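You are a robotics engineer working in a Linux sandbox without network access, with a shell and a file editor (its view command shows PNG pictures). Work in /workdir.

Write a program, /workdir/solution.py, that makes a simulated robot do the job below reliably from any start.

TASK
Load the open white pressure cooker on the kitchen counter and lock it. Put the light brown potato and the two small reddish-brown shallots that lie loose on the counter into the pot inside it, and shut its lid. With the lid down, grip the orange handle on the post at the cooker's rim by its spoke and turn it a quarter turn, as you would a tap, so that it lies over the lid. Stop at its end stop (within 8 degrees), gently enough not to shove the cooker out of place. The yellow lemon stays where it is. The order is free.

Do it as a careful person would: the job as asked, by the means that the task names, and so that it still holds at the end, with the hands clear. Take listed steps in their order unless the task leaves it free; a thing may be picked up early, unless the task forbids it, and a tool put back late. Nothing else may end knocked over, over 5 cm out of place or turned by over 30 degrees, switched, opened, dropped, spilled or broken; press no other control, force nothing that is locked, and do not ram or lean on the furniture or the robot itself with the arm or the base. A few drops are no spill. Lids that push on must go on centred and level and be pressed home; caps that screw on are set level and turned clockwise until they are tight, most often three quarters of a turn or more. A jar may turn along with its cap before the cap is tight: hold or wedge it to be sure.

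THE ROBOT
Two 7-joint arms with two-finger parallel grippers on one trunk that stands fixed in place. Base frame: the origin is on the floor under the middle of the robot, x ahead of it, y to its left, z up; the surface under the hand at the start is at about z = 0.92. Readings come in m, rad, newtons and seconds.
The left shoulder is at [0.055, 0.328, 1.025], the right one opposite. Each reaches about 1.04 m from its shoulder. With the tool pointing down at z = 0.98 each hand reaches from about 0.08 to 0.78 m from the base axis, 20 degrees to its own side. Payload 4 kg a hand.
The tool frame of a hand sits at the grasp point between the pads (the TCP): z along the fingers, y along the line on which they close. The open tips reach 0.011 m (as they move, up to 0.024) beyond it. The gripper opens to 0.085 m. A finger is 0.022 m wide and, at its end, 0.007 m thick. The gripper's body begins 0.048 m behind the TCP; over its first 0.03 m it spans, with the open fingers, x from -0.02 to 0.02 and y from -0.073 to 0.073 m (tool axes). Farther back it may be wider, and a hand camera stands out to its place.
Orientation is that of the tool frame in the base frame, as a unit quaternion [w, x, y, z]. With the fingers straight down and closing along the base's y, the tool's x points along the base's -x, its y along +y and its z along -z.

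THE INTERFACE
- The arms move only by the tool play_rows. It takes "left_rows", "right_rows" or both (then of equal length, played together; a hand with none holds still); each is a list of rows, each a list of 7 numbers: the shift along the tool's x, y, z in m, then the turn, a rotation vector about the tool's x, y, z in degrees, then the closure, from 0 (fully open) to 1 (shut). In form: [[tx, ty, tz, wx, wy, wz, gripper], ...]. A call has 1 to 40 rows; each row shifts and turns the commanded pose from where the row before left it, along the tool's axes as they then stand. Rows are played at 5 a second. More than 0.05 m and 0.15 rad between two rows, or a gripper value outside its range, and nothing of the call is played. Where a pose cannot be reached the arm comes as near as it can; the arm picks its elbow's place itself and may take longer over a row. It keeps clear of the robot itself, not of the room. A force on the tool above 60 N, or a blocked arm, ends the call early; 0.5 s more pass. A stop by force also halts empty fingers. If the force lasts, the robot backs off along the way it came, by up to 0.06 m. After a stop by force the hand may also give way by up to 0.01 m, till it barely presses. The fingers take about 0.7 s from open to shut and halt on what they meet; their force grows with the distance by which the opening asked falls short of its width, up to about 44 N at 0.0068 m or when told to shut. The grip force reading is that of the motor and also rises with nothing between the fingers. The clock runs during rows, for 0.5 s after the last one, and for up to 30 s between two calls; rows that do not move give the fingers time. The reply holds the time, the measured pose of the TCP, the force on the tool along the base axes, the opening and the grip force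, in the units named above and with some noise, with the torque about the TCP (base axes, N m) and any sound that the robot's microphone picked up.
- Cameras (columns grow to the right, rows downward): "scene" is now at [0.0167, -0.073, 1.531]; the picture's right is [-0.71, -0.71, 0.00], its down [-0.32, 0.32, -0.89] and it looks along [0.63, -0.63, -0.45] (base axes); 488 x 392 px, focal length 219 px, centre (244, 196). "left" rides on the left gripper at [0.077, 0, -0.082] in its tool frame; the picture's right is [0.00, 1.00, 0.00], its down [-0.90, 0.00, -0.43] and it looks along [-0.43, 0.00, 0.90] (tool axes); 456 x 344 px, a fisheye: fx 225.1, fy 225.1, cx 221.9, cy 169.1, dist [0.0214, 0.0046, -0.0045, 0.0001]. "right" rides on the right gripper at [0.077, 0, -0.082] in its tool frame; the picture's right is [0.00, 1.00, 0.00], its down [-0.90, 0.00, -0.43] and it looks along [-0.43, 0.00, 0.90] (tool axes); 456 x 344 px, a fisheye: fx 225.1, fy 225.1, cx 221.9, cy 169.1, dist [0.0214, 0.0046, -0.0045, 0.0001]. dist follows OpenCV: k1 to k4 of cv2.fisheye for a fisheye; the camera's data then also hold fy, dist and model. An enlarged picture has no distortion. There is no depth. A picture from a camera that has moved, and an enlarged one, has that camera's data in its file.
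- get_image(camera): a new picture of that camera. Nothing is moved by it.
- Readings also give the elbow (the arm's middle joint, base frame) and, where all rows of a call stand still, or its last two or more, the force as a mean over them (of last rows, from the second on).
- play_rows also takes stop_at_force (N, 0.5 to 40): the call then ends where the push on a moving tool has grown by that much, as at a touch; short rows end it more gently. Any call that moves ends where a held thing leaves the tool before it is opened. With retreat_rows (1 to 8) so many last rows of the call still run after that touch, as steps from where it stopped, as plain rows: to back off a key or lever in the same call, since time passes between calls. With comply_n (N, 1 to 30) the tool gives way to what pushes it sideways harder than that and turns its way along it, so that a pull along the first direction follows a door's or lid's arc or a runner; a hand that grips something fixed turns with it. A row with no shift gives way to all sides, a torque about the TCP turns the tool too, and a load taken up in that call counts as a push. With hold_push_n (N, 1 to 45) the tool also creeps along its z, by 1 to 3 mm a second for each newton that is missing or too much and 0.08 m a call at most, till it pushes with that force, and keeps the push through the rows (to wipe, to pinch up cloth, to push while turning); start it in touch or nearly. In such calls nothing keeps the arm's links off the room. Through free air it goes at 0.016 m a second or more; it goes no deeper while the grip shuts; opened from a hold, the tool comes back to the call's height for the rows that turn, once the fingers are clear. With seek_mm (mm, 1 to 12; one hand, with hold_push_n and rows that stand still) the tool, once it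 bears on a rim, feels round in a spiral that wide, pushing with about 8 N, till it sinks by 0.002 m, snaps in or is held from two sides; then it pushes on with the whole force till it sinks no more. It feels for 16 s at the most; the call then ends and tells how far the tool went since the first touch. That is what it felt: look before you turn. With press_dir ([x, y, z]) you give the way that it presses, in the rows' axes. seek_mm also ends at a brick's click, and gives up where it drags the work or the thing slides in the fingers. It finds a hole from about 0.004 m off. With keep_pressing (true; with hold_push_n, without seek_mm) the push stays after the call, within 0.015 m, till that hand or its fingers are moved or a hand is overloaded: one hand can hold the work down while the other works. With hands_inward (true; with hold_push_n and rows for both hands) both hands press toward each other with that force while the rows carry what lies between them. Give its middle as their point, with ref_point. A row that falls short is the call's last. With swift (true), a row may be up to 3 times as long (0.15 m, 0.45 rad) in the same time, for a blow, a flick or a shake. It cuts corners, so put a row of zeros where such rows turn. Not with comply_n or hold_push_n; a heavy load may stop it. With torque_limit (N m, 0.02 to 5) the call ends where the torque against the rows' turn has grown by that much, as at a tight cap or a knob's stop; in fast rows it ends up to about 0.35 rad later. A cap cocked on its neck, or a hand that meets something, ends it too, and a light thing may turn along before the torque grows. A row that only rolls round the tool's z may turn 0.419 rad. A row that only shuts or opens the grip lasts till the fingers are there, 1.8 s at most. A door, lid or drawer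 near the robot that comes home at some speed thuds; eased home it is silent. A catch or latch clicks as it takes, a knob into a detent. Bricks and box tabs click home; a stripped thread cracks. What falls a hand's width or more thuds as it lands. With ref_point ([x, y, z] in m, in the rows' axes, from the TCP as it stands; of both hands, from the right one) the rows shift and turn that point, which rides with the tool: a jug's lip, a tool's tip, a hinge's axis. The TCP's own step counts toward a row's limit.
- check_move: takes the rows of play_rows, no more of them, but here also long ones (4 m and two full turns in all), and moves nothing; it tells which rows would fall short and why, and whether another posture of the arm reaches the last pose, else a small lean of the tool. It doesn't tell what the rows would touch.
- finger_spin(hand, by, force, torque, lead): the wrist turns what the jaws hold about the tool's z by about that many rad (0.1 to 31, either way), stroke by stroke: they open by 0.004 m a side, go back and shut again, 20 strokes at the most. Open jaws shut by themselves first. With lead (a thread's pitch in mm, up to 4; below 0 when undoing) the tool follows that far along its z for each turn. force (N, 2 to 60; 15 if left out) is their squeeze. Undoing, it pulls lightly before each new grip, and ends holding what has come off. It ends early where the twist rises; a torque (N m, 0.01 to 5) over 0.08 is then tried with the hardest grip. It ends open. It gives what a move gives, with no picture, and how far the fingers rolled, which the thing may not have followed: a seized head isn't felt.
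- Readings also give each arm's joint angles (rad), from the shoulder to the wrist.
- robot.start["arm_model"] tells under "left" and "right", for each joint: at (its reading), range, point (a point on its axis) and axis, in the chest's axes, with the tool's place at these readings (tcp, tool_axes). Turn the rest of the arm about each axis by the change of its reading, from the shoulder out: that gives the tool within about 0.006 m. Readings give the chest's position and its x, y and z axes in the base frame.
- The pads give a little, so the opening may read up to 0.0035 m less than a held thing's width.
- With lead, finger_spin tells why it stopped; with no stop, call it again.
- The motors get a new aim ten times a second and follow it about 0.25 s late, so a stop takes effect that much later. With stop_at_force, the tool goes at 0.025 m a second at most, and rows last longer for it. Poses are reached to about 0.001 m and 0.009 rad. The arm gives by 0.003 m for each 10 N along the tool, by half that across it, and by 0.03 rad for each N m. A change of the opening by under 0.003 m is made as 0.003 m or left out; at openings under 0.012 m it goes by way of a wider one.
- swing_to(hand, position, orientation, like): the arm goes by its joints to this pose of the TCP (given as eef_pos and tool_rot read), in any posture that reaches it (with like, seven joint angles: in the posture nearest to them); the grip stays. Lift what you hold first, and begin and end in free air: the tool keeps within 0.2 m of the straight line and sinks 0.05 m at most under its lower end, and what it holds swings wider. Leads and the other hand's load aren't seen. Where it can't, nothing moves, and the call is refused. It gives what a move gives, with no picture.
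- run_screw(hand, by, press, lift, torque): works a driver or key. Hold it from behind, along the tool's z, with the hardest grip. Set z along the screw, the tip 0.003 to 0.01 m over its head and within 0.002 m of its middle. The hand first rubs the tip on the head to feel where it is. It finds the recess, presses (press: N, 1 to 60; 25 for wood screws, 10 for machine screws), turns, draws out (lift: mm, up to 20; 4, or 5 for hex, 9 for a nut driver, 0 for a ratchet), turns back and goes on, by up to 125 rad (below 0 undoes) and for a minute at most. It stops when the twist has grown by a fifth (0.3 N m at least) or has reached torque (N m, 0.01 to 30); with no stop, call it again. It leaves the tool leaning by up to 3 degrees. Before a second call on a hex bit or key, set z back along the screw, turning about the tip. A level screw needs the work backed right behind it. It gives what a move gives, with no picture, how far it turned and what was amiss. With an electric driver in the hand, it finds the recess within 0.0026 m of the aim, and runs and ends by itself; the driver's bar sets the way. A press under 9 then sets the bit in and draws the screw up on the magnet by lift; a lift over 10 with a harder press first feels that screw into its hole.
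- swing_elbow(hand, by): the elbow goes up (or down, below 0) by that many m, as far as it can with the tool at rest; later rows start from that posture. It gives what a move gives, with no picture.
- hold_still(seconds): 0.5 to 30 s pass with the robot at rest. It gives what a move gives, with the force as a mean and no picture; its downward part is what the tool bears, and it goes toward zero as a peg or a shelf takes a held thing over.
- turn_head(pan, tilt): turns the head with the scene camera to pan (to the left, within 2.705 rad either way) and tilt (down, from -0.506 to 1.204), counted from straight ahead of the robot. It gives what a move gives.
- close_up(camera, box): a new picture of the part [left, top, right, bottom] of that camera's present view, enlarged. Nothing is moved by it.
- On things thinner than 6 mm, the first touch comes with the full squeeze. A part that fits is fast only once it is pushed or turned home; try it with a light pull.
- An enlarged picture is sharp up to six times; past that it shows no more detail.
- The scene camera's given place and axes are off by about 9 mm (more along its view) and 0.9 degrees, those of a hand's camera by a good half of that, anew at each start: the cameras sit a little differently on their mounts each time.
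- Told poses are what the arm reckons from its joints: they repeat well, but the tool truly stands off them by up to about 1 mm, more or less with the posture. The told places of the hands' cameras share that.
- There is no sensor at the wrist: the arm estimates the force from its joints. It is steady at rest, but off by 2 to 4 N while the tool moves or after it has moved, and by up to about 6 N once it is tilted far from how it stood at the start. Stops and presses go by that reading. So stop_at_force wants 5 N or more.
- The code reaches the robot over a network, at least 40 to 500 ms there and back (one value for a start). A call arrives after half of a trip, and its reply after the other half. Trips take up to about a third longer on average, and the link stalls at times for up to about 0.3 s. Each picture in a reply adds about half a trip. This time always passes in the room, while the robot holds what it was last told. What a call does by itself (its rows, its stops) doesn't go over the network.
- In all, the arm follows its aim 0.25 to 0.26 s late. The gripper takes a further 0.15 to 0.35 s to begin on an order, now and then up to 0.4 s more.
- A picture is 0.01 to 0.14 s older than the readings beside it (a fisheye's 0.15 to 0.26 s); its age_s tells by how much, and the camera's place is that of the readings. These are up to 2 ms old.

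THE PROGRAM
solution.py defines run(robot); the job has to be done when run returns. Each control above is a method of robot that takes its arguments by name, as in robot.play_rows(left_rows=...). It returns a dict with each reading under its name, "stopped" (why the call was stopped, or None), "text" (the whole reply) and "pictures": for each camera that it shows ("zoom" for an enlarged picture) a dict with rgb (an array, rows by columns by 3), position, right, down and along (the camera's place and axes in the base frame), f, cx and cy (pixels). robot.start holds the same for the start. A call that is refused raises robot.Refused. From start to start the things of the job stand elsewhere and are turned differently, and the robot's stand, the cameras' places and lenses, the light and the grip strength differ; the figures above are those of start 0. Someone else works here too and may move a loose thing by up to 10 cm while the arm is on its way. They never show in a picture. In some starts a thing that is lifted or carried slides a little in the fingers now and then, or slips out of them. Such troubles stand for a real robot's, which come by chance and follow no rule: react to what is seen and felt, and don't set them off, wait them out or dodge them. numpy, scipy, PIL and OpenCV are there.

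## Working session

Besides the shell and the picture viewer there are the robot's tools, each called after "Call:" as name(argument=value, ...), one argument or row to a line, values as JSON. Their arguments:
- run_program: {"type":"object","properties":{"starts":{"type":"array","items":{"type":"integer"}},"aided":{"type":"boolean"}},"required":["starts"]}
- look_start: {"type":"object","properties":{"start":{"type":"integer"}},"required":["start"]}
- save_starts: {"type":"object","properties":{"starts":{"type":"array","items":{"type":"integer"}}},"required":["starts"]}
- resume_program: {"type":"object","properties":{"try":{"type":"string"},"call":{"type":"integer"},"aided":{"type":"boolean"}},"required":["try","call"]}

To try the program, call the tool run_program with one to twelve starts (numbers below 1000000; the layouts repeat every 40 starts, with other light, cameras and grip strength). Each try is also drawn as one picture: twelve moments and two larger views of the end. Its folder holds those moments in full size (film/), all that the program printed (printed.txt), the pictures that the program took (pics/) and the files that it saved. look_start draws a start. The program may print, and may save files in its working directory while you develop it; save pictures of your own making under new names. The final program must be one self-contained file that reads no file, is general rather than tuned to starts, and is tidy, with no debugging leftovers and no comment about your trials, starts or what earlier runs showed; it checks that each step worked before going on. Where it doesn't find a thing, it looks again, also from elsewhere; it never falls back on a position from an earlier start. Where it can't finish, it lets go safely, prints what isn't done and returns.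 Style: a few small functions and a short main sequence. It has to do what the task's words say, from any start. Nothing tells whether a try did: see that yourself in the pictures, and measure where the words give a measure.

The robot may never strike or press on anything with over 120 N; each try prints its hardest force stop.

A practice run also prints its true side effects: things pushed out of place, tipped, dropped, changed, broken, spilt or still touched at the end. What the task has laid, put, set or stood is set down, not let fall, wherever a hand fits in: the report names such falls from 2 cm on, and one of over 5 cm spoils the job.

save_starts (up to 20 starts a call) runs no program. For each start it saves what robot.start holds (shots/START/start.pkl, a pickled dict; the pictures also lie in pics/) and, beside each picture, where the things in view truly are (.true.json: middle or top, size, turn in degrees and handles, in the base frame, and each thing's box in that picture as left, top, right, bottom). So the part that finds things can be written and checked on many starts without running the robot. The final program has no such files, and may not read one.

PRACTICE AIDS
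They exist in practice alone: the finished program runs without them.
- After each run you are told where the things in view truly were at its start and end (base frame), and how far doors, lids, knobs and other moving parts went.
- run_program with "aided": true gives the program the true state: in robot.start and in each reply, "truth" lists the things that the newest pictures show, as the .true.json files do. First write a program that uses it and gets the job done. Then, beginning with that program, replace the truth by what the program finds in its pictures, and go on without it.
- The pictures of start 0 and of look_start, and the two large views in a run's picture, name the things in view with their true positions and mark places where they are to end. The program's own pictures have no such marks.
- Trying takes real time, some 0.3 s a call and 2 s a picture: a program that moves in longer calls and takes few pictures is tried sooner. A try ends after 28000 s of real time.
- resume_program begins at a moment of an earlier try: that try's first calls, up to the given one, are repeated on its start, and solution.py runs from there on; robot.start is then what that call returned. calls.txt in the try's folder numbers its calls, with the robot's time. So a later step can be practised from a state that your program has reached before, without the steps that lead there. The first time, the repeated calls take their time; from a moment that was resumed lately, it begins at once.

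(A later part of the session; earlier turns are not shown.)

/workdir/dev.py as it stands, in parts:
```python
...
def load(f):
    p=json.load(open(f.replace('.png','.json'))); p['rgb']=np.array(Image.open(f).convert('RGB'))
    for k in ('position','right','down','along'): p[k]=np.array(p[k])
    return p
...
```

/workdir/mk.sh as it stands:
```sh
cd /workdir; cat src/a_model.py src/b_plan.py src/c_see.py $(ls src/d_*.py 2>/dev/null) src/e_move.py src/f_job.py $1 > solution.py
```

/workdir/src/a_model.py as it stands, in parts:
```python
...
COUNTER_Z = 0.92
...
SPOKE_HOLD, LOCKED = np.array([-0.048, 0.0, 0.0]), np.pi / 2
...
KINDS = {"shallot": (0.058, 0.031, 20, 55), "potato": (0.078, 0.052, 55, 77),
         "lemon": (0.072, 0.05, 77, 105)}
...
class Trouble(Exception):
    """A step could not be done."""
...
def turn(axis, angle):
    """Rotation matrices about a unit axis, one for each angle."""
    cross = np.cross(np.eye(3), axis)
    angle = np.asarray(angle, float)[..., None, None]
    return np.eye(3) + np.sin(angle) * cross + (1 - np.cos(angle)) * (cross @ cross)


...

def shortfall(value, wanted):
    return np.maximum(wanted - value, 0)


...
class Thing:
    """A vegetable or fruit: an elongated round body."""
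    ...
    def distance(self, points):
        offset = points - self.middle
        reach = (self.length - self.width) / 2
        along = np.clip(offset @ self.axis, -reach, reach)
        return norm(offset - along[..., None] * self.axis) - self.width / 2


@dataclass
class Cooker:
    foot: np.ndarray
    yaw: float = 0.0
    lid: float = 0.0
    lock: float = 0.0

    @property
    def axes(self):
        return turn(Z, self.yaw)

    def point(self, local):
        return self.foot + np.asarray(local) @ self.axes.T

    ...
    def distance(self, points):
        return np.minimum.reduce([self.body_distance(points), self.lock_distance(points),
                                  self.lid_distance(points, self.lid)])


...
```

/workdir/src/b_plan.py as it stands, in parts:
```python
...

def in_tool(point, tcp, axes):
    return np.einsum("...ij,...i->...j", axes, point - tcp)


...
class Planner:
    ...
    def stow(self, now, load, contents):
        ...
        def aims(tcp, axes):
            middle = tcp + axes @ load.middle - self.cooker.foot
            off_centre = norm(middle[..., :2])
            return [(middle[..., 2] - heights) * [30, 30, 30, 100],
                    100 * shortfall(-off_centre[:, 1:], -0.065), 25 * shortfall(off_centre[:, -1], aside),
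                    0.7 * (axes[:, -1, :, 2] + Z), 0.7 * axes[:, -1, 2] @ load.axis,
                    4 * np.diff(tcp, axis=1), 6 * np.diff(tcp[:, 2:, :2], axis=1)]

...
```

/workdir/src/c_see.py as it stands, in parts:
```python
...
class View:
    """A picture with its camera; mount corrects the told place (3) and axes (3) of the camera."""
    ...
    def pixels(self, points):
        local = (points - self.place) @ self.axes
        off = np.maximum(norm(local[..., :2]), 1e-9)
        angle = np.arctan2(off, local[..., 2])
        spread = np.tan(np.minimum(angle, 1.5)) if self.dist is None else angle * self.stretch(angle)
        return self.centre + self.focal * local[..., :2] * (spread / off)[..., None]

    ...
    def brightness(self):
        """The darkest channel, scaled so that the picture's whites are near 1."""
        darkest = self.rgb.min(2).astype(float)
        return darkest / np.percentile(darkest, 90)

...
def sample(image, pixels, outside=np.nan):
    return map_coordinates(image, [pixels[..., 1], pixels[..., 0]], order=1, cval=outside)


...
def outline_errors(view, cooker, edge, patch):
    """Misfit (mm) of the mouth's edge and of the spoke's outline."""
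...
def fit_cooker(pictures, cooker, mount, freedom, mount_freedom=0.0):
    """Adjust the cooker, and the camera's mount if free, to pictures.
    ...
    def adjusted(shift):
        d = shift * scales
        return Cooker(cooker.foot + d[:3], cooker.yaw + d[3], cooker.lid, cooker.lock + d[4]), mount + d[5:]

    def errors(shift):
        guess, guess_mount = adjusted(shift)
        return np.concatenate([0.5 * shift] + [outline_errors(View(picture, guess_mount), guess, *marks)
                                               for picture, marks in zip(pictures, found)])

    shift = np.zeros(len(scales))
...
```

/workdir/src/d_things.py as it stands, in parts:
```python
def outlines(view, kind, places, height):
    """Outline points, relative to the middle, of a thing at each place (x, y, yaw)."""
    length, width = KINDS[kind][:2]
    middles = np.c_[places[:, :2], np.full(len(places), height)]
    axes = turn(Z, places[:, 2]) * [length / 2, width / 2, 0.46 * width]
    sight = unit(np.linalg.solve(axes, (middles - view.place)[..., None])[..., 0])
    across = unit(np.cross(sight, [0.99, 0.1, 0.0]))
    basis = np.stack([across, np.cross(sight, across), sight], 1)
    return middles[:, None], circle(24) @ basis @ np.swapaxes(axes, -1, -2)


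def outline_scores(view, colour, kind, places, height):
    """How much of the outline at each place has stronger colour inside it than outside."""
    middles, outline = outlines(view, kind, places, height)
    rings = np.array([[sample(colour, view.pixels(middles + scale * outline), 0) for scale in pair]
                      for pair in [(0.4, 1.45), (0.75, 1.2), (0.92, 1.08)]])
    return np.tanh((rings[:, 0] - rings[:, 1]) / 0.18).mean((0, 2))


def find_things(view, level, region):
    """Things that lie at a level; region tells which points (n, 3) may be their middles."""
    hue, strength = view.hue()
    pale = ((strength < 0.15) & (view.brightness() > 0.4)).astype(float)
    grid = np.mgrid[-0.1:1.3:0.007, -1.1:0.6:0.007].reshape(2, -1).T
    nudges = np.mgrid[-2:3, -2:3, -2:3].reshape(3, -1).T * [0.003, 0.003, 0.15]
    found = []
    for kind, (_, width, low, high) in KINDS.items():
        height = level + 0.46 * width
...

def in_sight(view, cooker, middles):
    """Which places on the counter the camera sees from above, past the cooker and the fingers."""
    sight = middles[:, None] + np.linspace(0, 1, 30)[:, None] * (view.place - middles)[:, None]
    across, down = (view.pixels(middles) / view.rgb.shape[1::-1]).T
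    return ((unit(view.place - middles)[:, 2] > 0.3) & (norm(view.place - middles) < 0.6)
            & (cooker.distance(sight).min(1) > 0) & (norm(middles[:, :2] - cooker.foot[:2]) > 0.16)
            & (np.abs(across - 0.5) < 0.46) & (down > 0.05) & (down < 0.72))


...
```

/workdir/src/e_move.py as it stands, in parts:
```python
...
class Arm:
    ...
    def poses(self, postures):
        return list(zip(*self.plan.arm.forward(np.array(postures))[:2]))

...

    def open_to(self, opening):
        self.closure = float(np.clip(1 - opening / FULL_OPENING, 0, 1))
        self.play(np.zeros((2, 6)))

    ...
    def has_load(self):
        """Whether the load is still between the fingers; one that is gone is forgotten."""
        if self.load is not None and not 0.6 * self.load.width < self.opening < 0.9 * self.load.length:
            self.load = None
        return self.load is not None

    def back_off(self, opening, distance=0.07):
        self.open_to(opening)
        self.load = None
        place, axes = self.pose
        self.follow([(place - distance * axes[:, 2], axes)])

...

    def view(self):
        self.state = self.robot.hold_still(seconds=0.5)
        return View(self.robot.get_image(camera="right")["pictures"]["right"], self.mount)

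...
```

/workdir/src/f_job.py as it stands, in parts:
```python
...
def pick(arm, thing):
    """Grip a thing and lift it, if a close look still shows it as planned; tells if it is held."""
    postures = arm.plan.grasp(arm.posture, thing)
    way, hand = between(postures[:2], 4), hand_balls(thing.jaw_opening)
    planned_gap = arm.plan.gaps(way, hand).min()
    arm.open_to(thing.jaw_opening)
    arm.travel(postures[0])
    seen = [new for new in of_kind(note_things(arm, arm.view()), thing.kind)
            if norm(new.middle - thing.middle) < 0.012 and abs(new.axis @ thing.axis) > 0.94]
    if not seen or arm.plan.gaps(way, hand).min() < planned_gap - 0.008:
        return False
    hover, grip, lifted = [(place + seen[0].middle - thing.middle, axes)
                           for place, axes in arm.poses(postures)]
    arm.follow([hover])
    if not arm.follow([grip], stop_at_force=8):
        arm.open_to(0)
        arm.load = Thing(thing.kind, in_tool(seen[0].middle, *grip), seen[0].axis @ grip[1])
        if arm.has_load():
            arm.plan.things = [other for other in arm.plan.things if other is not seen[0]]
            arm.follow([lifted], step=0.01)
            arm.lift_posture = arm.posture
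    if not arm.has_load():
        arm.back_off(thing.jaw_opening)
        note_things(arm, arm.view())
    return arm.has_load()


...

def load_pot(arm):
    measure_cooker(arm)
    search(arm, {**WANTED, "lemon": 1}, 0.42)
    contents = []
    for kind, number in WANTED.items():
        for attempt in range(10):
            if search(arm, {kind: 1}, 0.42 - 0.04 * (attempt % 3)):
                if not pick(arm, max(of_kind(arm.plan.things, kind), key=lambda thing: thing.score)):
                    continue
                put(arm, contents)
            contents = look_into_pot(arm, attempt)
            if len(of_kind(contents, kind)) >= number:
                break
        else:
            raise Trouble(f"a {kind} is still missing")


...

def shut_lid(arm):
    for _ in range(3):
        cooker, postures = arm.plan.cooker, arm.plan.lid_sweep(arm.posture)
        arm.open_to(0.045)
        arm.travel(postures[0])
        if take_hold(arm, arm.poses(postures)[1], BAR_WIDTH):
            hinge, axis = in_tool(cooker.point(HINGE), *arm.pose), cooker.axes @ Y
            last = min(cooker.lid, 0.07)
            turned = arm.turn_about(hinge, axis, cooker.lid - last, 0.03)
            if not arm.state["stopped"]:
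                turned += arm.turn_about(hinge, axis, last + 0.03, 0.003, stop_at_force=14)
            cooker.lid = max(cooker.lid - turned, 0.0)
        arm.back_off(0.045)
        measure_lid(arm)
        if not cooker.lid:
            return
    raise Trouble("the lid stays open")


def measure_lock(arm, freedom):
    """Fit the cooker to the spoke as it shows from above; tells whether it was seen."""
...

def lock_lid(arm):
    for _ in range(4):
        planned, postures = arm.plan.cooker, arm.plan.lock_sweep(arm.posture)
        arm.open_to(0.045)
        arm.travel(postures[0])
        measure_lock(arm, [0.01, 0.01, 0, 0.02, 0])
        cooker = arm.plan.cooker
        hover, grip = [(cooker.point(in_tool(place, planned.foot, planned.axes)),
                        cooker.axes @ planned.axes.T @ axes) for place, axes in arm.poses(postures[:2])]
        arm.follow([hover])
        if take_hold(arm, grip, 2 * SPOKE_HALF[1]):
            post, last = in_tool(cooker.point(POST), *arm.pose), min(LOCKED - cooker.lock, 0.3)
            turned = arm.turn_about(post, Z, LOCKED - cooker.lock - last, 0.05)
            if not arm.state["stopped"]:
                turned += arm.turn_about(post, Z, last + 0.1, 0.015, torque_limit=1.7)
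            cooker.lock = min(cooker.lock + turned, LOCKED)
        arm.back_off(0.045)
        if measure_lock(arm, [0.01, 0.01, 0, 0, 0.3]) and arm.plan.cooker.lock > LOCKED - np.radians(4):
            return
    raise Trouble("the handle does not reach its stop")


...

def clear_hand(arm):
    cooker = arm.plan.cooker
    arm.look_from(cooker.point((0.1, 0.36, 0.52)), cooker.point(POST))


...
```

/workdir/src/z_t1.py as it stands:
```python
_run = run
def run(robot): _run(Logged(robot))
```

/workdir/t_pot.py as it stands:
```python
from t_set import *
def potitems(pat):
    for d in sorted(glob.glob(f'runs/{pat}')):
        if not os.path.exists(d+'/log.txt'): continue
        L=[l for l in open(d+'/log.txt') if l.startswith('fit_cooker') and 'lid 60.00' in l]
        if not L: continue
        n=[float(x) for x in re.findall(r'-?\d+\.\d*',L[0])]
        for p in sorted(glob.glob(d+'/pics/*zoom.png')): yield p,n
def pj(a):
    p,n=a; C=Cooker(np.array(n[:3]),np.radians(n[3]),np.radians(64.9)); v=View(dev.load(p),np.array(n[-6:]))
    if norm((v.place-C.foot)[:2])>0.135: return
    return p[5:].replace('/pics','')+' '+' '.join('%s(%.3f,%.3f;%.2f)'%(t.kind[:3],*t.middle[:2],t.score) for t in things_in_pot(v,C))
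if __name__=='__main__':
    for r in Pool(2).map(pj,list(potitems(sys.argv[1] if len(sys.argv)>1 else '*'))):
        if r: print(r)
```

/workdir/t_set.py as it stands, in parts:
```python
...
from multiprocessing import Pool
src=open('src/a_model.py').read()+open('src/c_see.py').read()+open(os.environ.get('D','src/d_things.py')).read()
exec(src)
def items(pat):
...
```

```bash
cd /workdir && export OMP_NUM_THREADS=1 OPENBLAS_NUM_THREADS=1; mkdir -p bak && cp -r src bak/src_before_tidy; python3 t_pot.py '024*' > /tmp/pot_before.txt; M=before python3 t_set2.py '024*' > /tmp/set_before.txt
python3 - <<'EOF'
def sub(f,a,b):
    s=open(f).read(); assert s.count(a)==1,(f,a); open(f,'w').write(s.replace(a,b))
# detector in smaller pieces
s=open('src/d_things.py').read()
a=s.index('def find_things'); b=s.index('def in_sight')
s=s[:a]+'''def match_outlines(view, colour, kind, level, region):
    """Things of a kind whose outlines fit the colour map, each with its fitted outline."""
    width = KINDS[kind][1]
    height = level + 0.46 * width
    grid = np.mgrid[-0.1:1.3:0.007, -1.1:0.6:0.007].reshape(2, -1).T
    nudges = np.mgrid[-2:3, -2:3, -2:3].reshape(3, -1).T * [0.003, 0.003, 0.15]
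    middles = np.c_[grid, np.full(len(grid), height)]
    middles = middles[sample(cv2.blur(colour, (7, 7)), view.pixels(middles), 0) > 0.15]
    middles = np.repeat(middles[region(middles)], 6, 0)
    places = np.c_[middles[:, :2], np.arange(len(middles)) % 6 * np.pi / 6]
    scores = outline_scores(view, colour, kind, places, height)
    while len(places) and scores.max() > 0.4:
        best = places[scores.argmax()]
        for scale in (1, 0.5, 0.25):
            near = best + scale * nudges
            near_scores = outline_scores(view, colour, kind, near, height)
            best = near[near_scores.argmax()]
        thing = Thing(kind, np.r_[best[:2], height], turn(Z, best[2]) @ X, near_scores.max())
        yield thing, outlines(view, kind, best[None], height)[1]
        scores[thing.distance(middles) <= 0.4 * width] = 0


def find_things(view, level, region):
    """Things that lie at a level; region tells which points (n, 3) may be their middles.

    On the counter a weak outline needs much pale surface round it, which rules out the floor.
    """
    hue, strength = view.hue()
    pale = ((strength < 0.15) & (view.brightness() > 0.4)).astype(float)
    found = []
    for kind, (_, _, low, high) in KINDS.items():
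        colour = strength * (hue > low) * (hue < high)
        colour = cv2.morphologyEx(colour, cv2.MORPH_CLOSE, np.ones((3, 3)))
        for thing, outline in match_outlines(view, colour, kind, level, region):
            pale_around = sample(pale, view.pixels(thing.middle + 1.5 * outline), 0).mean()
            if thing.score > (0.5 if level > COUNTER_Z else 1.03 - pale_around / 2):
                found.append(thing)
    return found


'''+s[b:]
open('src/d_things.py','w').write(s)
sub('src/d_things.py','''    """Outline points, relative to the middle, of a thing at each place (x, y, yaw)."""''','''    """The middle, and the outline relative to it, of a thing at each place (x, y, yaw)."""''')
# held check
sub('src/e_move.py','''        if self.load is not None and not 0.6 * self.load.width < self.opening < 0.9 * self.load.length:
''','''        if self.opening < 0.01:
''')
sub('src/f_job.py','''        arm.load = Thing(thing.kind, in_tool(seen[0].middle, *grip), seen[0].axis @ grip[1])
        if arm.has_load():
''','''        if 0.6 * thing.width < arm.opening < 0.9 * thing.length:
            arm.load = Thing(thing.kind, in_tool(seen[0].middle, *grip), seen[0].axis @ grip[1])
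''')
# docstrings and long lines
sub('src/f_job.py','def load_pot(arm):\n','def load_pot(arm):\n    """Fetch the things one by one, until a look into the pot shows them there."""\n')
sub('src/f_job.py','def shut_lid(arm):\n','def shut_lid(arm):\n    """Lead the lid down by its handle and ease it home, until it shows shut."""\n')
sub('src/f_job.py','def lock_lid(arm):\n','def lock_lid(arm):\n    """Grip the spoke and turn it about its post to the stop, until it shows locked."""\n')
sub('src/f_job.py','def clear_hand(arm):\n','def clear_hand(arm):\n    """Take the hand up and away from the cooker."""\n')
sub('src/e_move.py','    def open_to(self, opening):\n','    def open_to(self, opening):\n        """Set the jaws to an opening; 0 grips with the full force."""\n')
sub('src/e_move.py','    def back_off(self, opening, distance=0.07):\n','    def back_off(self, opening):\n        """Open the jaws and draw the hand back along its fingers."""\n')
sub('src/e_move.py','place - distance * axes[:, 2]','place - 0.07 * axes[:, 2]')
sub('src/e_move.py','    def view(self):\n','    def view(self):\n        """A picture from the hand camera, taken once the arm is at rest."""\n')
sub('src/a_model.py','class Cooker:\n','class Cooker:\n    """The cooker\'s place and heading, and the angles of its lid and lock."""\n')
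sub('src/a_model.py','def shortfall(value, wanted):\n','def shortfall(value, wanted):\n    """By how much a value lies under the wanted one, or 0."""\n')
sub('src/b_plan.py','def in_tool(point, tcp, axes):\n','def in_tool(point, tcp, axes):\n    """A point in the frame with that origin and those axes."""\n')
sub('src/b_plan.py','''                    100 * shortfall(-off_centre[:, 1:], -0.065), 25 * shortfall(off_centre[:, -1], aside),
''','''                    100 * shortfall(-off_centre[:, 1:], -0.065),
                    25 * shortfall(off_centre[:, -1], aside),
''')
sub('src/c_see.py','''        return Cooker(cooker.foot + d[:3], cooker.yaw + d[3], cooker.lid, cooker.lock + d[4]), mount + d[5:]
''','''        moved = Cooker(cooker.foot + d[:3], cooker.yaw + d[3], cooker.lid, cooker.lock + d[4])
        return moved, mount + d[5:]
''')
sub('src/c_see.py','''        return np.concatenate([0.5 * shift] + [outline_errors(View(picture, guess_mount), guess, *marks)
                                               for picture, marks in zip(pictures, found)])
''','''        misfits = [outline_errors(View(picture, guess_mount), guess, *marks)
                   for picture, marks in zip(pictures, found)]
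        return np.concatenate([0.5 * shift, *misfits])
''')
sub('src/f_job.py','''        if measure_lock(arm, [0.01, 0.01, 0, 0, 0.3]) and arm.plan.cooker.lock > LOCKED - np.radians(4):
''','''        seen = measure_lock(arm, [0.01, 0.01, 0, 0, 0.3])
        if seen and arm.plan.cooker.lock > LOCKED - np.radians(4):
''')
sub('src/f_job.py','''        hover, grip = [(cooker.point(in_tool(place, planned.foot, planned.axes)),
                        cooker.axes @ planned.axes.T @ axes) for place, axes in arm.poses(postures[:2])]
''','''        hover, grip = [(cooker.point(in_tool(place, planned.foot, planned.axes)),
                        cooker.axes @ planned.axes.T @ axes)
                       for place, axes in arm.poses(postures[:2])]
''')
EOF
python3 t_pot.py '024*' > /tmp/pot_after.txt; M=after python3 t_set2.py '024*' > /tmp/set_after.txt; cmp /tmp/pot_before.txt /tmp/pot_after.txt && cmp /tmp/set_before.txt /tmp/set_after.txt && echo same; head -3 /tmp/set_after.txt; sh mk.sh ""; awk 'length>102{print NR": "length": "$0}' solution.py; grep -n 'print(\|open(\|#' solution.py | grep -v '# ---'; sed -n '/^def pick/,/^def lower/p' solution.py
```

```text
same
shallot 62 score [0.71 0.76 0.8  0.89] near err [2.  3.5] yaw [2. 7.] all [2.2 4.4 5.2] [ 3. 14. 30.]
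potato 34 score [0.67 0.77 0.83 0.92] near err [ 2.6 10.3] yaw [ 7. 24.] all [ 4.5 10.2 16.6] [ 9. 19. 33.]
lemon 41 score [0.8  0.84 0.93 0.99] near err [2.4 7. ] yaw [ 8. 12.] all [2.8 7.4 9. ] [10. 19. 32.]
824: 103:         fitted, mount, points = fit_cooker(pictures, cooker, arm.mount, [0.02, 0.02, 0.001, 0.1, 0], 1)
19:CAMERA_AIM = np.array([-0.21, 0.0, 0.978])  # line of sight that passes above the fingers
21:# The cooker in its own frame: origin on the counter under the pot, x to the control panel,
22:# y to the lock. The lid's frame has its origin on the hinge and matches it when shut.
32:# Length and width (m) and the range of hue (degrees, see View.hue) of what lies about.
1022:        print(f"The hand could not be cleared: {trouble}.")
1040:            print(f"Not done: {', '.join(name for name, _ in steps[done:])} ({trouble}).")
1042:    print("The cooker is loaded, shut and locked.")
def pick(arm, thing):
    """Grip a thing and lift it, if a close look still shows it as planned; tells if it is held."""
    postures = arm.plan.grasp(arm.posture, thing)
    way, hand = between(postures[:2], 4), hand_balls(thing.jaw_opening)
    planned_gap = arm.plan.gaps(way, hand).min()
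    arm.open_to(thing.jaw_opening)
    arm.travel(postures[0])
    seen = [new for new in of_kind(note_things(arm, arm.view()), thing.kind)
            if norm(new.middle - thing.middle) < 0.012 and abs(new.axis @ thing.axis) > 0.94]
    if not seen or arm.plan.gaps(way, hand).min() < planned_gap - 0.008:
        return False
    hover, grip, lifted = [(place + seen[0].middle - thing.middle, axes)
                           for place, axes in arm.poses(postures)]
    arm.follow([hover])
    if not arm.follow([grip], stop_at_force=8):
        arm.open_to(0)
        if 0.6 * thing.width < arm.opening < 0.9 * thing.length:
            arm.load = Thing(thing.kind, in_tool(seen[0].middle, *grip), seen[0].axis @ grip[1])
            arm.plan.things = [other for other in arm.plan.things if other is not seen[0]]
            arm.follow([lifted], step=0.01)
            arm.lift_posture = arm.posture
    if not arm.has_load():
        arm.back_off(thing.jaw_opening)
        note_things(arm, arm.view())
    return arm.has_load()


def lower(arm, postures):
```

```bash
cd /workdir && python3 - <<'EOF'
def sub(f,a,b):
    s=open(f).read(); assert s.count(a)==1,(f,a); open(f,'w').write(s.replace(a,b))
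sub('src/f_job.py','''        fitted, mount, points = fit_cooker(pictures, cooker, arm.mount, [0.02, 0.02, 0.001, 0.1, 0], 1)
''','''        freedom = [0.02, 0.02, 0.001, 0.1, 0]
        fitted, mount, points = fit_cooker(pictures, cooker, arm.mount, freedom, mount_freedom=1.0)
''')
EOF
cat > src/z_fault3.py <<'EOF'


def lower(arm, postures):
    raise Trouble("fault of my own making")
EOF
sh mk.sh "src/z_dev.py src/z_fault3.py src/z_t1.py"
```

```text
(no output)
```

Call:
run_program(
  starts=[128],
)

```text
start 128: the program ran to its end; ended at 113 s after 56 calls; force stops 0; side effects: none; picture: runs/026_start128/film.png
truly, at the start (base frame, m): potato middle [0.614, -0.258, 0.942], turned 45.0 degrees; cooker pot middle [0.566, -0.707, 1.041], turned 135.0 degrees; shallot middle [0.492, -0.419, 0.934], turned -101.0 degrees; shallot middle [0.811, -0.371, 0.934], turned 155.0 degrees; pressure cooker lid middle [0.491, -0.782, 1.304], turned to 64.9 degrees (shut 0.0, open 85.0); pressure cooker lid lock middle [0.429, -0.6, 1.183], turned to 0.0 degrees (shut 0.0, open 90.0); lemon middle [0.686, -0.224, 0.944]; pressure cooker programme dial middle [0.697, -0.576, 1.045], turned to 0.0 degrees (shut 0.0, open 210.0); pressure cooker middle [0.563, -0.71, 1.032], turned 135.0 degrees
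truly, at the end (base frame, m): potato middle [0.614, -0.258, 0.942], turned 45.0 degrees; cooker pot middle [0.566, -0.707, 1.041], turned 135.0 degrees; shallot middle [0.501, -0.422, 0.933], turned -102.0 degrees; shallot middle [0.811, -0.371, 0.934], turned 155.0 degrees; pressure cooker lid middle [0.491, -0.782, 1.304], turned to 64.9 degrees (shut 0.0, open 85.0); pressure cooker lid lock middle [0.429, -0.6, 1.183], turned to 0.0 degrees (shut 0.0, open 90.0); lemon middle [0.686, -0.224, 0.944]; pressure cooker middle [0.563, -0.71, 1.032], turned 135.0 degrees
truly, parts that move: pressure cooker lid turns from 0 (shut) to 85 (open) degrees: 64.9 at the start, 64.9 to 64.9 on the way, 64.9 at the end; pressure cooker lid lock turns from 0 (shut) to 90 (open) degrees: 0 at the start, 0 to 0 on the way, 0 at the end; pressure cooker programme dial turns from 0 (shut) to 210 (open) degrees: 0 at the start, 0 to 0 on the way, 0 at the end; pressure cooker start button slides from 0 (shut) to 2 (open) mm: -0 at the start, -0 to -0 on the way, -0 at the end
Not done: loading the pot, shutting the lid, locking the lid, clearing the hand (fault of my own making).
```

```bash
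cd /workdir && sh mk.sh "" && md5sum solution.py && grep -c 'FAULT\|log(\|Logged' solution.py; cp solution.py bak/final_candidate.py; tail -32 solution.py
```

```text
5b8bac5b4d10413e2575faf5914946cb  solution.py
1

def let_go(arm):
    """Set down what is held where it was taken from, open the hand and draw it back."""
    try:
        if arm.has_load():
            arm.travel(arm.lift_posture)
            place, axes = arm.pose
            arm.follow([(place - 0.09 * Z, axes)], stop_at_force=6)
        if arm.closure > 0.9:
            arm.back_off(min(arm.opening + 0.025, FULL_OPENING))
    except (Trouble, arm.robot.Refused) as trouble:
        print(f"The hand could not be cleared: {trouble}.")


def clear_hand(arm):
    """Take the hand up and away from the cooker."""
    cooker = arm.plan.cooker
    arm.look_from(cooker.point((0.1, 0.36, 0.52)), cooker.point(POST))


def run(robot):
    arm = Arm(robot)
    steps = [("loading the pot", load_pot), ("shutting the lid", shut_lid),
             ("locking the lid", lock_lid), ("clearing the hand", clear_hand)]
    for done, (_, step) in enumerate(steps):
        try:
            step(arm)
        except (Trouble, robot.Refused) as trouble:
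            let_go(arm)
            print(f"Not done: {', '.join(name for name, _ in steps[done:])} ({trouble}).")
            return
    print("The cooker is loaded, shut and locked.")
```

Call:
run_program(
  starts=[731902,48217,905533,266148,583071,17764,412999,650426,99310,824685,357032,170859],
)

```text
start 731902: the program ran to its end; ended at 455 s after 163 calls; force stops 0; side effects: none; picture: runs/027_start731902/film.png
truly, at the start (base frame, m): potato middle [0.886, -0.445, 0.941], turned 47.0 degrees; cooker pot middle [0.601, -0.672, 1.041], turned 135.0 degrees; shallot middle [0.555, -0.191, 0.934], turned 99.0 degrees; shallot middle [0.805, -0.315, 0.934], turned 136.0 degrees; pressure cooker lid middle [0.526, -0.747, 1.304], turned to 64.9 degrees (shut 0.0, open 85.0); pressure cooker lid lock middle [0.465, -0.565, 1.183], turned to 0.0 degrees (shut 0.0, open 90.0); pressure cooker middle [0.598, -0.675, 1.032], turned 135.0 degrees; lemon middle [0.721, -0.188, 0.944]
truly, at the end (base frame, m): potato middle [0.587, -0.649, 0.981], turned -52.0 degrees; shallot middle [0.654, -0.696, 0.972], turned -26.0 degrees; shallot middle [0.578, -0.719, 0.972], turned 83.0 degrees; pressure cooker lid middle [0.602, -0.671, 1.161], turned to -0.0 degrees (shut 0.0, open 85.0); pressure cooker lid lock middle [0.494, -0.565, 1.183], turned to 90.0 degrees (shut 0.0, open 90.0); pressure cooker steam valve middle [0.594, -0.693, 1.199], slid to 0.0 (shut 0.0, open 0.02); rum bottle middle [0.141, -0.742, 1.496], turned 135.0 degrees; book middle [0.22, -0.828, 1.476], turned 135.0 degrees; book middle [0.241, -0.849, 1.478], turned 135.0 degrees
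truly, parts that move: pressure cooker lid turns from 0 (shut) to 85 (open) degrees: 64.9 at the start, -0 to 64.9 on the way, -0 at the end; pressure cooker lid lock turns from 0 (shut) to 90 (open) degrees: 0 at the start, 0 to 90 on the way, 90 at the end; pressure cooker programme dial turns from 0 (shut) to 210 (open) degrees: 0 at the start, 0 to 0 on the way, 0 at the end; pressure cooker start button slides from 0 (shut) to 2 (open) mm: -0 at the start, -0 to -0 on the way, -0 at the end; pressure cooker steam valve slides from 0 (shut) to 20 (open) mm: 0 at the start, 0 to 0 on the way, 0 at the end
The cooker is loaded, shut and locked.

start 48217: the program ran to its end; ended at 437 s after 156 calls; force stops 0; side effects: none; picture: runs/027_start48217/film.png
truly, at the start (base frame, m): potato middle [0.953, -0.288, 0.942], turned -9.0 degrees; cooker pot middle [0.636, -0.636, 1.041], turned 135.0 degrees; shallot middle [0.376, -0.37, 0.934], turned 87.0 degrees; shallot middle [0.641, -0.133, 0.934], turned 175.0 degrees; pressure cooker lid middle [0.561, -0.712, 1.304], turned to 64.9 degrees (shut 0.0, open 85.0); pressure cooker lid lock middle [0.5, -0.529, 1.183], turned to 0.0 degrees (shut 0.0, open 90.0); pressure cooker middle [0.634, -0.639, 1.032], turned 135.0 degrees
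truly, at the end (base frame, m): shallot middle [0.695, -0.655, 0.972], turned 8.0 degrees; pressure cooker lid middle [0.637, -0.636, 1.161], turned to -0.0 degrees (shut 0.0, open 85.0); pressure cooker lid lock middle [0.529, -0.529, 1.183], turned to 90.0 degrees (shut 0.0, open 90.0); pressure cooker steam valve middle [0.629, -0.658, 1.199], slid to 0.0 (shut 0.0, open 0.02); rum bottle middle [0.177, -0.707, 1.496], turned 135.0 degrees
truly, parts that move: pressure cooker lid turns from 0 (shut) to 85 (open) degrees: 64.9 at the start, -0 to 64.9 on the way, -0 at the end; pressure cooker lid lock turns from 0 (shut) to 90 (open) degrees: 0 at the start, 0 to 90 on the way, 90 at the end; pressure cooker programme dial turns from 0 (shut) to 210 (open) degrees: 0 at the start, 0 to 0 on the way, 0 at the end; pressure cooker start button slides from 0 (shut) to 2 (open) mm: -0 at the start, -0 to -0 on the way, -0 at the end; kitchen tap lever turns from 0 (shut) to 45 (open) degrees: 0 at the start, 0 to 0 on the way, 0 at the end; pressure cooker steam valve slides from 0 (shut) to 20 (open) mm: 0 at the start, 0 to 0 on the way, 0 at the end
The cooker is loaded, shut and locked.

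start 905533: the program ran to its end; ended at 413 s after 156 calls; force stops 0; side effects: none; picture: runs/027_start905533/film.png
truly, at the start (base frame, m): potato middle [0.755, -0.308, 0.942], turned -161.0 degrees; cooker pot middle [0.601, -0.672, 1.041], turned 135.0 degrees; shallot middle [0.48, -0.253, 0.934], turned -137.0 degrees; shallot middle [0.673, -0.142, 0.934], turned 41.0 degrees; pressure cooker lid middle [0.526, -0.747, 1.304], turned to 64.9 degrees (shut 0.0, open 85.0); pressure cooker lid lock middle [0.465, -0.565, 1.183], turned to 0.0 degrees (shut 0.0, open 90.0); pressure cooker middle [0.598, -0.675, 1.032], turned 135.0 degrees; lemon middle [0.721, -0.188, 0.944]
truly, at the end (base frame, m): potato middle [0.596, -0.665, 0.981], turned 103.0 degrees; shallot middle [0.552, -0.705, 0.972], turned 168.0 degrees; shallot middle [0.609, -0.725, 0.972], turned -148.0 degrees; pressure cooker lid middle [0.602, -0.671, 1.161], turned to -0.0 degrees (shut 0.0, open 85.0); pressure cooker lid lock middle [0.494, -0.565, 1.183], turned to 90.0 degrees (shut 0.0, open 90.0); pressure cooker steam valve middle [0.594, -0.693, 1.199], slid to 0.0 (shut 0.0, open 0.02); rum bottle middle [0.141, -0.742, 1.496], turned 135.0 degrees
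truly, parts that move: pressure cooker lid turns from 0 (shut) to 85 (open) degrees: 64.9 at the start, -0 to 64.9 on the way, -0 at the end; pressure cooker lid lock turns from 0 (shut) to 90 (open) degrees: 0 at the start, 0 to 90 on the way, 90 at the end; pressure cooker programme dial turns from 0 (shut) to 210 (open) degrees: 0 at the start, 0 to 0 on the way, 0 at the end; pressure cooker start button slides from 0 (shut) to 2 (open) mm: -0 at the start, -0 to -0 on the way, -0 at the end; pressure cooker steam valve slides from 0 (shut) to 20 (open) mm: 0 at the start, 0 to 0 on the way, 0 at the end
The cooker is loaded, shut and locked.

start 266148: the program ran to its end; ended at 369 s after 156 calls; force stops 0; side effects: none; picture: runs/027_start266148/film.png
truly, at the start (base frame, m): potato middle [0.916, -0.248, 0.942], turned -29.0 degrees; cooker pot middle [0.601, -0.672, 1.041], turned 135.0 degrees; shallot middle [0.44, -0.469, 0.934], turned 77.0 degrees; shallot middle [0.43, -0.321, 0.934], turned -3.0 degrees; pressure cooker lid middle [0.526, -0.747, 1.304], turned to 64.9 degrees (shut 0.0, open 85.0); pressure cooker lid lock middle [0.465, -0.565, 1.183], turned to 0.0 degrees (shut 0.0, open 90.0); pressure cooker middle [0.598, -0.675, 1.032], turned 135.0 degrees; lemon middle [0.721, -0.188, 0.944]
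truly, at the end (base frame, m): shallot middle [0.553, -0.709, 0.972], turned 10.0 degrees; pressure cooker lid middle [0.602, -0.671, 1.161], turned to -0.0 degrees (shut 0.0, open 85.0); pressure cooker lid lock middle [0.494, -0.565, 1.183], turned to 90.0 degrees (shut 0.0, open 90.0); pressure cooker steam valve middle [0.594, -0.693, 1.199], slid to 0.0 (shut 0.0, open 0.02); rum bottle middle [0.141, -0.742, 1.496], turned 135.0 degrees; book middle [0.22, -0.828, 1.476], turned 135.0 degrees
truly, parts that move: pressure cooker lid turns from 0 (shut) to 85 (open) degrees: 64.9 at the start, -0 to 64.9 on the way, -0 at the end; pressure cooker lid lock turns from 0 (shut) to 90 (open) degrees: 0 at the start, 0 to 90 on the way, 90 at the end; pressure cooker programme dial turns from 0 (shut) to 210 (open) degrees: 0 at the start, 0 to 0 on the way, 0 at the end; pressure cooker start button slides from 0 (shut) to 2 (open) mm: -0 at the start, -0 to -0 on the way, -0 at the end; kitchen tap lever turns from 0 (shut) to 45 (open) degrees: 0 at the start, 0 to 0 on the way, 0 at the end; pressure cooker steam valve slides from 0 (shut) to 20 (open) mm: 0 at the start, 0 to 0 on the way, 0 at the end
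The cooker is loaded, shut and locked.

start 583071: the program ran to its end; ended at 446 s after 154 calls; force stops 0; side effects: none; picture: runs/027_start583071/film.png
truly, at the start (base frame, m): potato middle [0.809, -0.48, 0.942], turned 47.0 degrees; cooker pot middle [0.566, -0.707, 1.041], turned 135.0 degrees; shallot middle [0.487, -0.345, 0.934], turned -17.0 degrees; shallot middle [0.714, -0.541, 0.934], turned -11.0 degrees; pressure cooker lid middle [0.491, -0.782, 1.304], turned to 64.9 degrees (shut 0.0, open 85.0); pressure cooker lid lock middle [0.429, -0.6, 1.183], turned to 0.0 degrees (shut 0.0, open 90.0); lemon middle [0.686, -0.224, 0.944]; pressure cooker programme dial middle [0.697, -0.576, 1.045], turned to 0.0 degrees (shut 0.0, open 210.0); pressure cooker middle [0.563, -0.71, 1.032], turned 135.0 degrees
truly, at the end (base frame, m): potato middle [0.564, -0.712, 0.981], turned -17.0 degrees; shallot middle [0.505, -0.731, 0.972], turned -10.0 degrees; shallot middle [0.622, -0.757, 0.973], turned -99.0 degrees; pressure cooker lid middle [0.566, -0.706, 1.161], turned to -0.0 degrees (shut 0.0, open 85.0); pressure cooker lid lock middle [0.459, -0.6, 1.183], turned to 90.0 degrees (shut 0.0, open 90.0); pressure cooker steam valve middle [0.559, -0.728, 1.199], slid to 0.0 (shut 0.0, open 0.02)
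truly, parts that move: pressure cooker lid turns from 0 (shut) to 85 (open) degrees: 64.9 at the start, -0 to 64.9 on the way, -0 at the end; pressure cooker lid lock turns from 0 (shut) to 90 (open) degrees: 0 at the start, 0 to 90 on the way, 90 at the end; pressure cooker programme dial turns from 0 (shut) to 210 (open) degrees: 0 at the start, 0 to 0 on the way, 0 at the end; pressure cooker start button slides from 0 (shut) to 2 (open) mm: -0 at the start, -0 to -0 on the way, -0 at the end; pressure cooker steam valve slides from 0 (shut) to 20 (open) mm: 0 at the start, 0 to 0 on the way, 0 at the end
The cooker is loaded, shut and locked.

start 17764: the program ran to its end; ended at 457 s after 162 calls; force stops 0; side effects: none; picture: runs/027_start17764/film.png
truly, at the start (base frame, m): potato middle [0.899, -0.287, 0.942], turned 96.0 degrees; cooker pot middle [0.601, -0.672, 1.041], turned 135.0 degrees; shallot middle [0.656, -0.215, 0.934], turned -7.0 degrees; shallot middle [0.47, -0.444, 0.934], turned -17.0 degrees; pressure cooker lid middle [0.526, -0.747, 1.304], turned to 64.9 degrees (shut 0.0, open 85.0); pressure cooker lid lock middle [0.465, -0.565, 1.183], turned to 0.0 degrees (shut 0.0, open 90.0); pressure cooker middle [0.598, -0.675, 1.032], turned 135.0 degrees; lemon middle [0.721, -0.188, 0.944]
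truly, at the end (base frame, m): shallot middle [0.616, -0.731, 0.973], turned -48.0 degrees; pressure cooker lid middle [0.602, -0.671, 1.161], turned to -0.0 degrees (shut 0.0, open 85.0); pressure cooker lid lock middle [0.494, -0.565, 1.183], turned to 90.0 degrees (shut 0.0, open 90.0); pressure cooker steam valve middle [0.594, -0.693, 1.199], slid to 0.0 (shut 0.0, open 0.02); rum bottle middle [0.141, -0.742, 1.496], turned 135.0 degrees
truly, parts that move: pressure cooker lid turns from 0 (shut) to 85 (open) degrees: 64.9 at the start, -0 to 64.9 on the way, -0 at the end; pressure cooker lid lock turns from 0 (shut) to 90 (open) degrees: 0 at the start, 0 to 90 on the way, 90 at the end; pressure cooker programme dial turns from 0 (shut) to 210 (open) degrees: 0 at the start, 0 to 0 on the way, 0 at the end; pressure cooker start button slides from 0 (shut) to 2 (open) mm: -0 at the start, -0 to -0 on the way, -0 at the end; kitchen tap lever turns from 0 (shut) to 45 (open) degrees: 0 at the start, 0 to 0 on the way, 0 at the end; pressure cooker steam valve slides from 0 (shut) to 20 (open) mm: 0 at the start, 0 to 0 on the way, 0 at the end
The cooker is loaded, shut and locked.

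start 412999: the program ran to its end; ended at 403 s after 151 calls; force stops 0; side effects: none; picture: runs/027_start412999/film.png
truly, at the start (base frame, m): potato middle [0.892, -0.303, 0.942], turned 121.0 degrees; cooker pot middle [0.601, -0.672, 1.041], turned 135.0 degrees; shallot middle [0.591, -0.322, 0.934], turned -2.0 degrees; shallot middle [0.449, -0.305, 0.934], turned -12.0 degrees; pressure cooker lid middle [0.526, -0.747, 1.304], turned to 64.9 degrees (shut 0.0, open 85.0); pressure cooker lid lock middle [0.465, -0.565, 1.183], turned to 0.0 degrees (shut 0.0, open 90.0); pressure cooker middle [0.598, -0.675, 1.032], turned 135.0 degrees; lemon middle [0.721, -0.188, 0.944]
truly, at the end (base frame, m): shallot middle [0.662, -0.688, 0.972], turned -169.0 degrees; shallot middle [0.554, -0.711, 0.972], turned 18.0 degrees; pressure cooker lid middle [0.602, -0.671, 1.161], turned to -0.0 degrees (shut 0.0, open 85.0); pressure cooker lid lock middle [0.494, -0.564, 1.183], turned to 90.0 degrees (shut 0.0, open 90.0); pressure cooker steam valve middle [0.594, -0.693, 1.199], slid to 0.0 (shut 0.0, open 0.02); rum bottle middle [0.141, -0.742, 1.496], turned 135.0 degrees; book middle [0.22, -0.828, 1.476], turned 135.0 degrees
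truly, parts that move: pressure cooker lid turns from 0 (shut) to 85 (open) degrees: 64.9 at the start, -0 to 64.9 on the way, -0 at the end; pressure cooker lid lock turns from 0 (shut) to 90 (open) degrees: 0 at the start, 0 to 90 on the way, 90 at the end; pressure cooker programme dial turns from 0 (shut) to 210 (open) degrees: 0 at the start, 0 to 0 on the way, 0 at the end; pressure cooker start button slides from 0 (shut) to 2 (open) mm: -0 at the start, -0 to -0 on the way, -0 at the end; kitchen tap lever turns from 0 (shut) to 45 (open) degrees: 0 at the start, 0 to 0 on the way, 0 at the end; pressure cooker steam valve slides from 0 (shut) to 20 (open) mm: 0 at the start, 0 to 0 on the way, 0 at the end
The cooker is loaded, shut and locked.

start 650426: the program ran to its end; ended at 414 s after 161 calls; force stops 0; side effects: none; picture: runs/027_start650426/film.png
truly, at the start (base frame, m): potato middle [0.971, -0.318, 0.942], turned -175.0 degrees; cooker pot middle [0.601, -0.672, 1.041], turned 135.0 degrees; shallot middle [0.399, -0.367, 0.934], turned -141.0 degrees; shallot middle [0.533, -0.41, 0.934], turned 0.0 degrees; pressure cooker lid middle [0.526, -0.747, 1.304], turned to 64.9 degrees (shut 0.0, open 85.0); pressure cooker lid lock middle [0.465, -0.565, 1.183], turned to 0.0 degrees (shut 0.0, open 90.0); pressure cooker middle [0.598, -0.675, 1.032], turned 135.0 degrees; lemon middle [0.721, -0.188, 0.944]
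truly, at the end (base frame, m): pressure cooker lid middle [0.602, -0.671, 1.161], turned to -0.0 degrees (shut 0.0, open 85.0); pressure cooker lid lock middle [0.494, -0.564, 1.183], turned to 90.0 degrees (shut 0.0, open 90.0); pressure cooker steam valve middle [0.594, -0.693, 1.199], slid to 0.0 (shut 0.0, open 0.02); rum bottle middle [0.141, -0.742, 1.496], turned 135.0 degrees
truly, parts that move: pressure cooker lid turns from 0 (shut) to 85 (open) degrees: 64.9 at the start, -0 to 64.9 on the way, -0 at the end; pressure cooker lid lock turns from 0 (shut) to 90 (open) degrees: 0 at the start, 0 to 90 on the way, 90 at the end; pressure cooker programme dial turns from 0 (shut) to 210 (open) degrees: 0 at the start, 0 to 0 on the way, 0 at the end; pressure cooker start button slides from 0 (shut) to 2 (open) mm: -0 at the start, -0 to -0 on the way, -0 at the end; stick vacuum power switch slides from 0 (shut) to 14 (open) mm: 0 at the start, 0 to 0 on the way, 0 at the end; kitchen tap lever turns from 0 (shut) to 45 (open) degrees: 0 at the start, 0 to 0 on the way, 0 at the end; kitchen tap spout turns from -35 (shut) to 35 (open) degrees: 0 at the start, 0 to 0 on the way, 0 at the end; pressure cooker steam valve slides from 0 (shut) to 20 (open) mm: 0 at the start, 0 to 0 on the way, 0 at the end
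The cooker is loaded, shut and locked.

start 99310: the program ran to its end; ended at 405 s after 163 calls; force stops 0; side effects: none; picture: runs/027_start99310/film.png
truly, at the start (base frame, m): potato middle [0.936, -0.249, 0.942], turned -35.0 degrees; cooker pot middle [0.601, -0.672, 1.041], turned 135.0 degrees; shallot middle [0.687, -0.25, 0.934], turned -56.0 degrees; shallot middle [0.418, -0.411, 0.934], turned 18.0 degrees; pressure cooker lid middle [0.526, -0.747, 1.304], turned to 64.9 degrees (shut 0.0, open 85.0); pressure cooker lid lock middle [0.465, -0.565, 1.183], turned to 0.0 degrees (shut 0.0, open 90.0); pressure cooker middle [0.598, -0.675, 1.032], turned 135.0 degrees; lemon middle [0.721, -0.188, 0.944]
truly, at the end (base frame, m): shallot middle [0.665, -0.694, 0.972], turned -164.0 degrees; pressure cooker lid middle [0.602, -0.671, 1.161], turned to -0.0 degrees (shut 0.0, open 85.0); pressure cooker lid lock middle [0.494, -0.565, 1.183], turned to 90.0 degrees (shut 0.0, open 90.0); pressure cooker steam valve middle [0.594, -0.693, 1.199], slid to 0.0 (shut 0.0, open 0.02); rum bottle middle [0.141, -0.742, 1.496], turned 135.0 degrees
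truly, parts that move: pressure cooker lid turns from 0 (shut) to 85 (open) degrees: 64.9 at the start, -0 to 64.9 on the way, -0 at the end; pressure cooker lid lock turns from 0 (shut) to 90 (open) degrees: 0 at the start, 0 to 90 on the way, 90 at the end; pressure cooker programme dial turns from 0 (shut) to 210 (open) degrees: 0 at the start, 0 to 0 on the way, 0 at the end; pressure cooker start button slides from 0 (shut) to 2 (open) mm: -0 at the start, -0 to -0 on the way, -0 at the end; kitchen tap lever turns from 0 (shut) to 45 (open) degrees: 0 at the start, 0 to 0 on the way, 0 at the end; kitchen tap spout turns from -35 (shut) to 35 (open) degrees: 0 at the start, 0 to 0 on the way, 0 at the end; pressure cooker steam valve slides from 0 (shut) to 20 (open) mm: 0 at the start, 0 to 0 on the way, 0 at the end
The cooker is loaded, shut and locked.

start 824685: the program ran to its end; ended at 395 s after 159 calls; force stops 0; side effects: none; picture: runs/027_start824685/film.png
truly, at the start (base frame, m): potato middle [0.936, -0.276, 0.942], turned 170.0 degrees; cooker pot middle [0.636, -0.636, 1.041], turned 135.0 degrees; shallot middle [0.564, -0.191, 0.934], turned -128.0 degrees; shallot middle [0.489, -0.357, 0.934], turned -179.0 degrees; pressure cooker lid middle [0.561, -0.712, 1.304], turned to 64.9 degrees (shut 0.0, open 85.0); pressure cooker lid lock middle [0.5, -0.529, 1.183], turned to 0.0 degrees (shut 0.0, open 90.0); pressure cooker middle [0.634, -0.639, 1.032], turned 135.0 degrees; pressure cooker start button middle [0.759, -0.514, 0.998], slid to -0.0 (shut 0.0, open 0.002)
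truly, at the end (base frame, m): shallot middle [0.651, -0.694, 0.973], turned -68.0 degrees; shallot middle [0.593, -0.677, 0.972], turned -153.0 degrees; pressure cooker lid middle [0.637, -0.636, 1.161], turned to -0.0 degrees (shut 0.0, open 85.0); pressure cooker lid lock middle [0.529, -0.529, 1.183], turned to 90.0 degrees (shut 0.0, open 90.0); pressure cooker steam valve middle [0.629, -0.658, 1.199], slid to 0.0 (shut 0.0, open 0.02); rum bottle middle [0.177, -0.707, 1.496], turned 135.0 degrees; book middle [0.255, -0.793, 1.476], turned 135.0 degrees
truly, parts that move: pressure cooker lid turns from 0 (shut) to 85 (open) degrees: 64.9 at the start, -0 to 64.9 on the way, -0 at the end; pressure cooker lid lock turns from 0 (shut) to 90 (open) degrees: 0 at the start, 0 to 90 on the way, 90 at the end; pressure cooker start button slides from 0 (shut) to 2 (open) mm: -0 at the start, -0 to -0 on the way, -0 at the end; pressure cooker programme dial turns from 0 (shut) to 210 (open) degrees: 0 at the start, 0 to 0 on the way, 0 at the end; kitchen tap lever turns from 0 (shut) to 45 (open) degrees: 0 at the start, 0 to 0 on the way, 0 at the end; pressure cooker steam valve slides from 0 (shut) to 20 (open) mm: 0 at the start, 0 to 0 on the way, 0 at the end
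The cooker is loaded, shut and locked.

start 357032: the program ran to its end; ended at 389 s after 161 calls; force stops 0; side effects: none; picture: runs/027_start357032/film.png
truly, at the start (base frame, m): potato middle [0.954, -0.223, 0.942], turned 58.0 degrees; cooker pot middle [0.636, -0.636, 1.041], turned 135.0 degrees; shallot middle [0.53, -0.356, 0.934], turned -87.0 degrees; shallot middle [0.7, -0.27, 0.934], turned -46.0 degrees; pressure cooker lid middle [0.561, -0.712, 1.304], turned to 64.9 degrees (shut 0.0, open 85.0); pressure cooker lid lock middle [0.5, -0.529, 1.183], turned to 0.0 degrees (shut 0.0, open 90.0); pressure cooker middle [0.634, -0.639, 1.032], turned 135.0 degrees
truly, at the end (base frame, m): shallot middle [0.617, -0.707, 0.972], turned 40.0 degrees; shallot middle [0.697, -0.655, 0.972], turned 174.0 degrees; pressure cooker lid middle [0.637, -0.636, 1.161], turned to -0.0 degrees (shut 0.0, open 85.0); pressure cooker lid lock middle [0.529, -0.529, 1.183], turned to 90.0 degrees (shut 0.0, open 90.0); pressure cooker steam valve middle [0.629, -0.658, 1.199], slid to 0.0 (shut 0.0, open 0.02); rum bottle middle [0.177, -0.707, 1.496], turned 135.0 degrees; book middle [0.255, -0.793, 1.476], turned 135.0 degrees
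truly, parts that move: pressure cooker lid turns from 0 (shut) to 85 (open) degrees: 64.9 at the start, -0 to 64.9 on the way, -0 at the end; pressure cooker lid lock turns from 0 (shut) to 90 (open) degrees: 0 at the start, 0 to 90 on the way, 90 at the end; pressure cooker programme dial turns from 0 (shut) to 210 (open) degrees: 0 at the start, 0 to 0 on the way, 0 at the end; pressure cooker start button slides from 0 (shut) to 2 (open) mm: -0 at the start, -0 to -0 on the way, -0 at the end; kitchen tap lever turns from 0 (shut) to 45 (open) degrees: 0 at the start, 0 to 0 on the way, 0 at the end; pressure cooker steam valve slides from 0 (shut) to 20 (open) mm: 0 at the start, 0 to 0 on the way, 0 at the end
The cooker is loaded, shut and locked.

start 170859: the program ran to its end; ended at 441 s after 156 calls; force stops 0; side effects: none; picture: runs/027_start170859/film.png
truly, at the start (base frame, m): potato middle [0.91, -0.343, 0.942], turned 68.0 degrees; cooker pot middle [0.601, -0.672, 1.041], turned 135.0 degrees; shallot middle [0.704, -0.344, 0.934], turned -137.0 degrees; shallot middle [0.577, -0.239, 0.934], turned -134.0 degrees; pressure cooker lid middle [0.526, -0.747, 1.304], turned to 64.9 degrees (shut 0.0, open 85.0); pressure cooker lid lock middle [0.465, -0.565, 1.183], turned to 0.0 degrees (shut 0.0, open 90.0); pressure cooker middle [0.598, -0.675, 1.032], turned 135.0 degrees; lemon middle [0.721, -0.188, 0.944]
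truly, at the end (base frame, m): potato middle [0.652, -0.672, 0.98], turned 20.0 degrees; shallot middle [0.623, -0.729, 0.972], turned -65.0 degrees; shallot middle [0.556, -0.714, 0.972], turned -147.0 degrees; pressure cooker lid middle [0.602, -0.671, 1.161], turned to -0.0 degrees (shut 0.0, open 85.0); pressure cooker lid lock middle [0.494, -0.565, 1.183], turned to 90.0 degrees (shut 0.0, open 90.0); pressure cooker steam valve middle [0.594, -0.693, 1.199], slid to 0.0 (shut 0.0, open 0.02); rum bottle middle [0.141, -0.742, 1.496], turned 135.0 degrees; book middle [0.22, -0.828, 1.476], turned 135.0 degrees
truly, parts that move: pressure cooker lid turns from 0 (shut) to 85 (open) degrees: 64.9 at the start, -0 to 64.9 on the way, -0 at the end; pressure cooker lid lock turns from 0 (shut) to 90 (open) degrees: 0 at the start, 0 to 90 on the way, 90 at the end; pressure cooker programme dial turns from 0 (shut) to 210 (open) degrees: 0 at the start, 0 to 0 on the way, 0 at the end; pressure cooker start button slides from 0 (shut) to 2 (open) mm: -0 at the start, -0 to -0 on the way, -0 at the end; kitchen tap lever turns from 0 (shut) to 45 (open) degrees: 0 at the start, 0 to 0 on the way, 0 at the end; pressure cooker steam valve slides from 0 (shut) to 20 (open) mm: 0 at the start, 0 to 0 on the way, 0 at the end
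The cooker is loaded, shut and locked.
```

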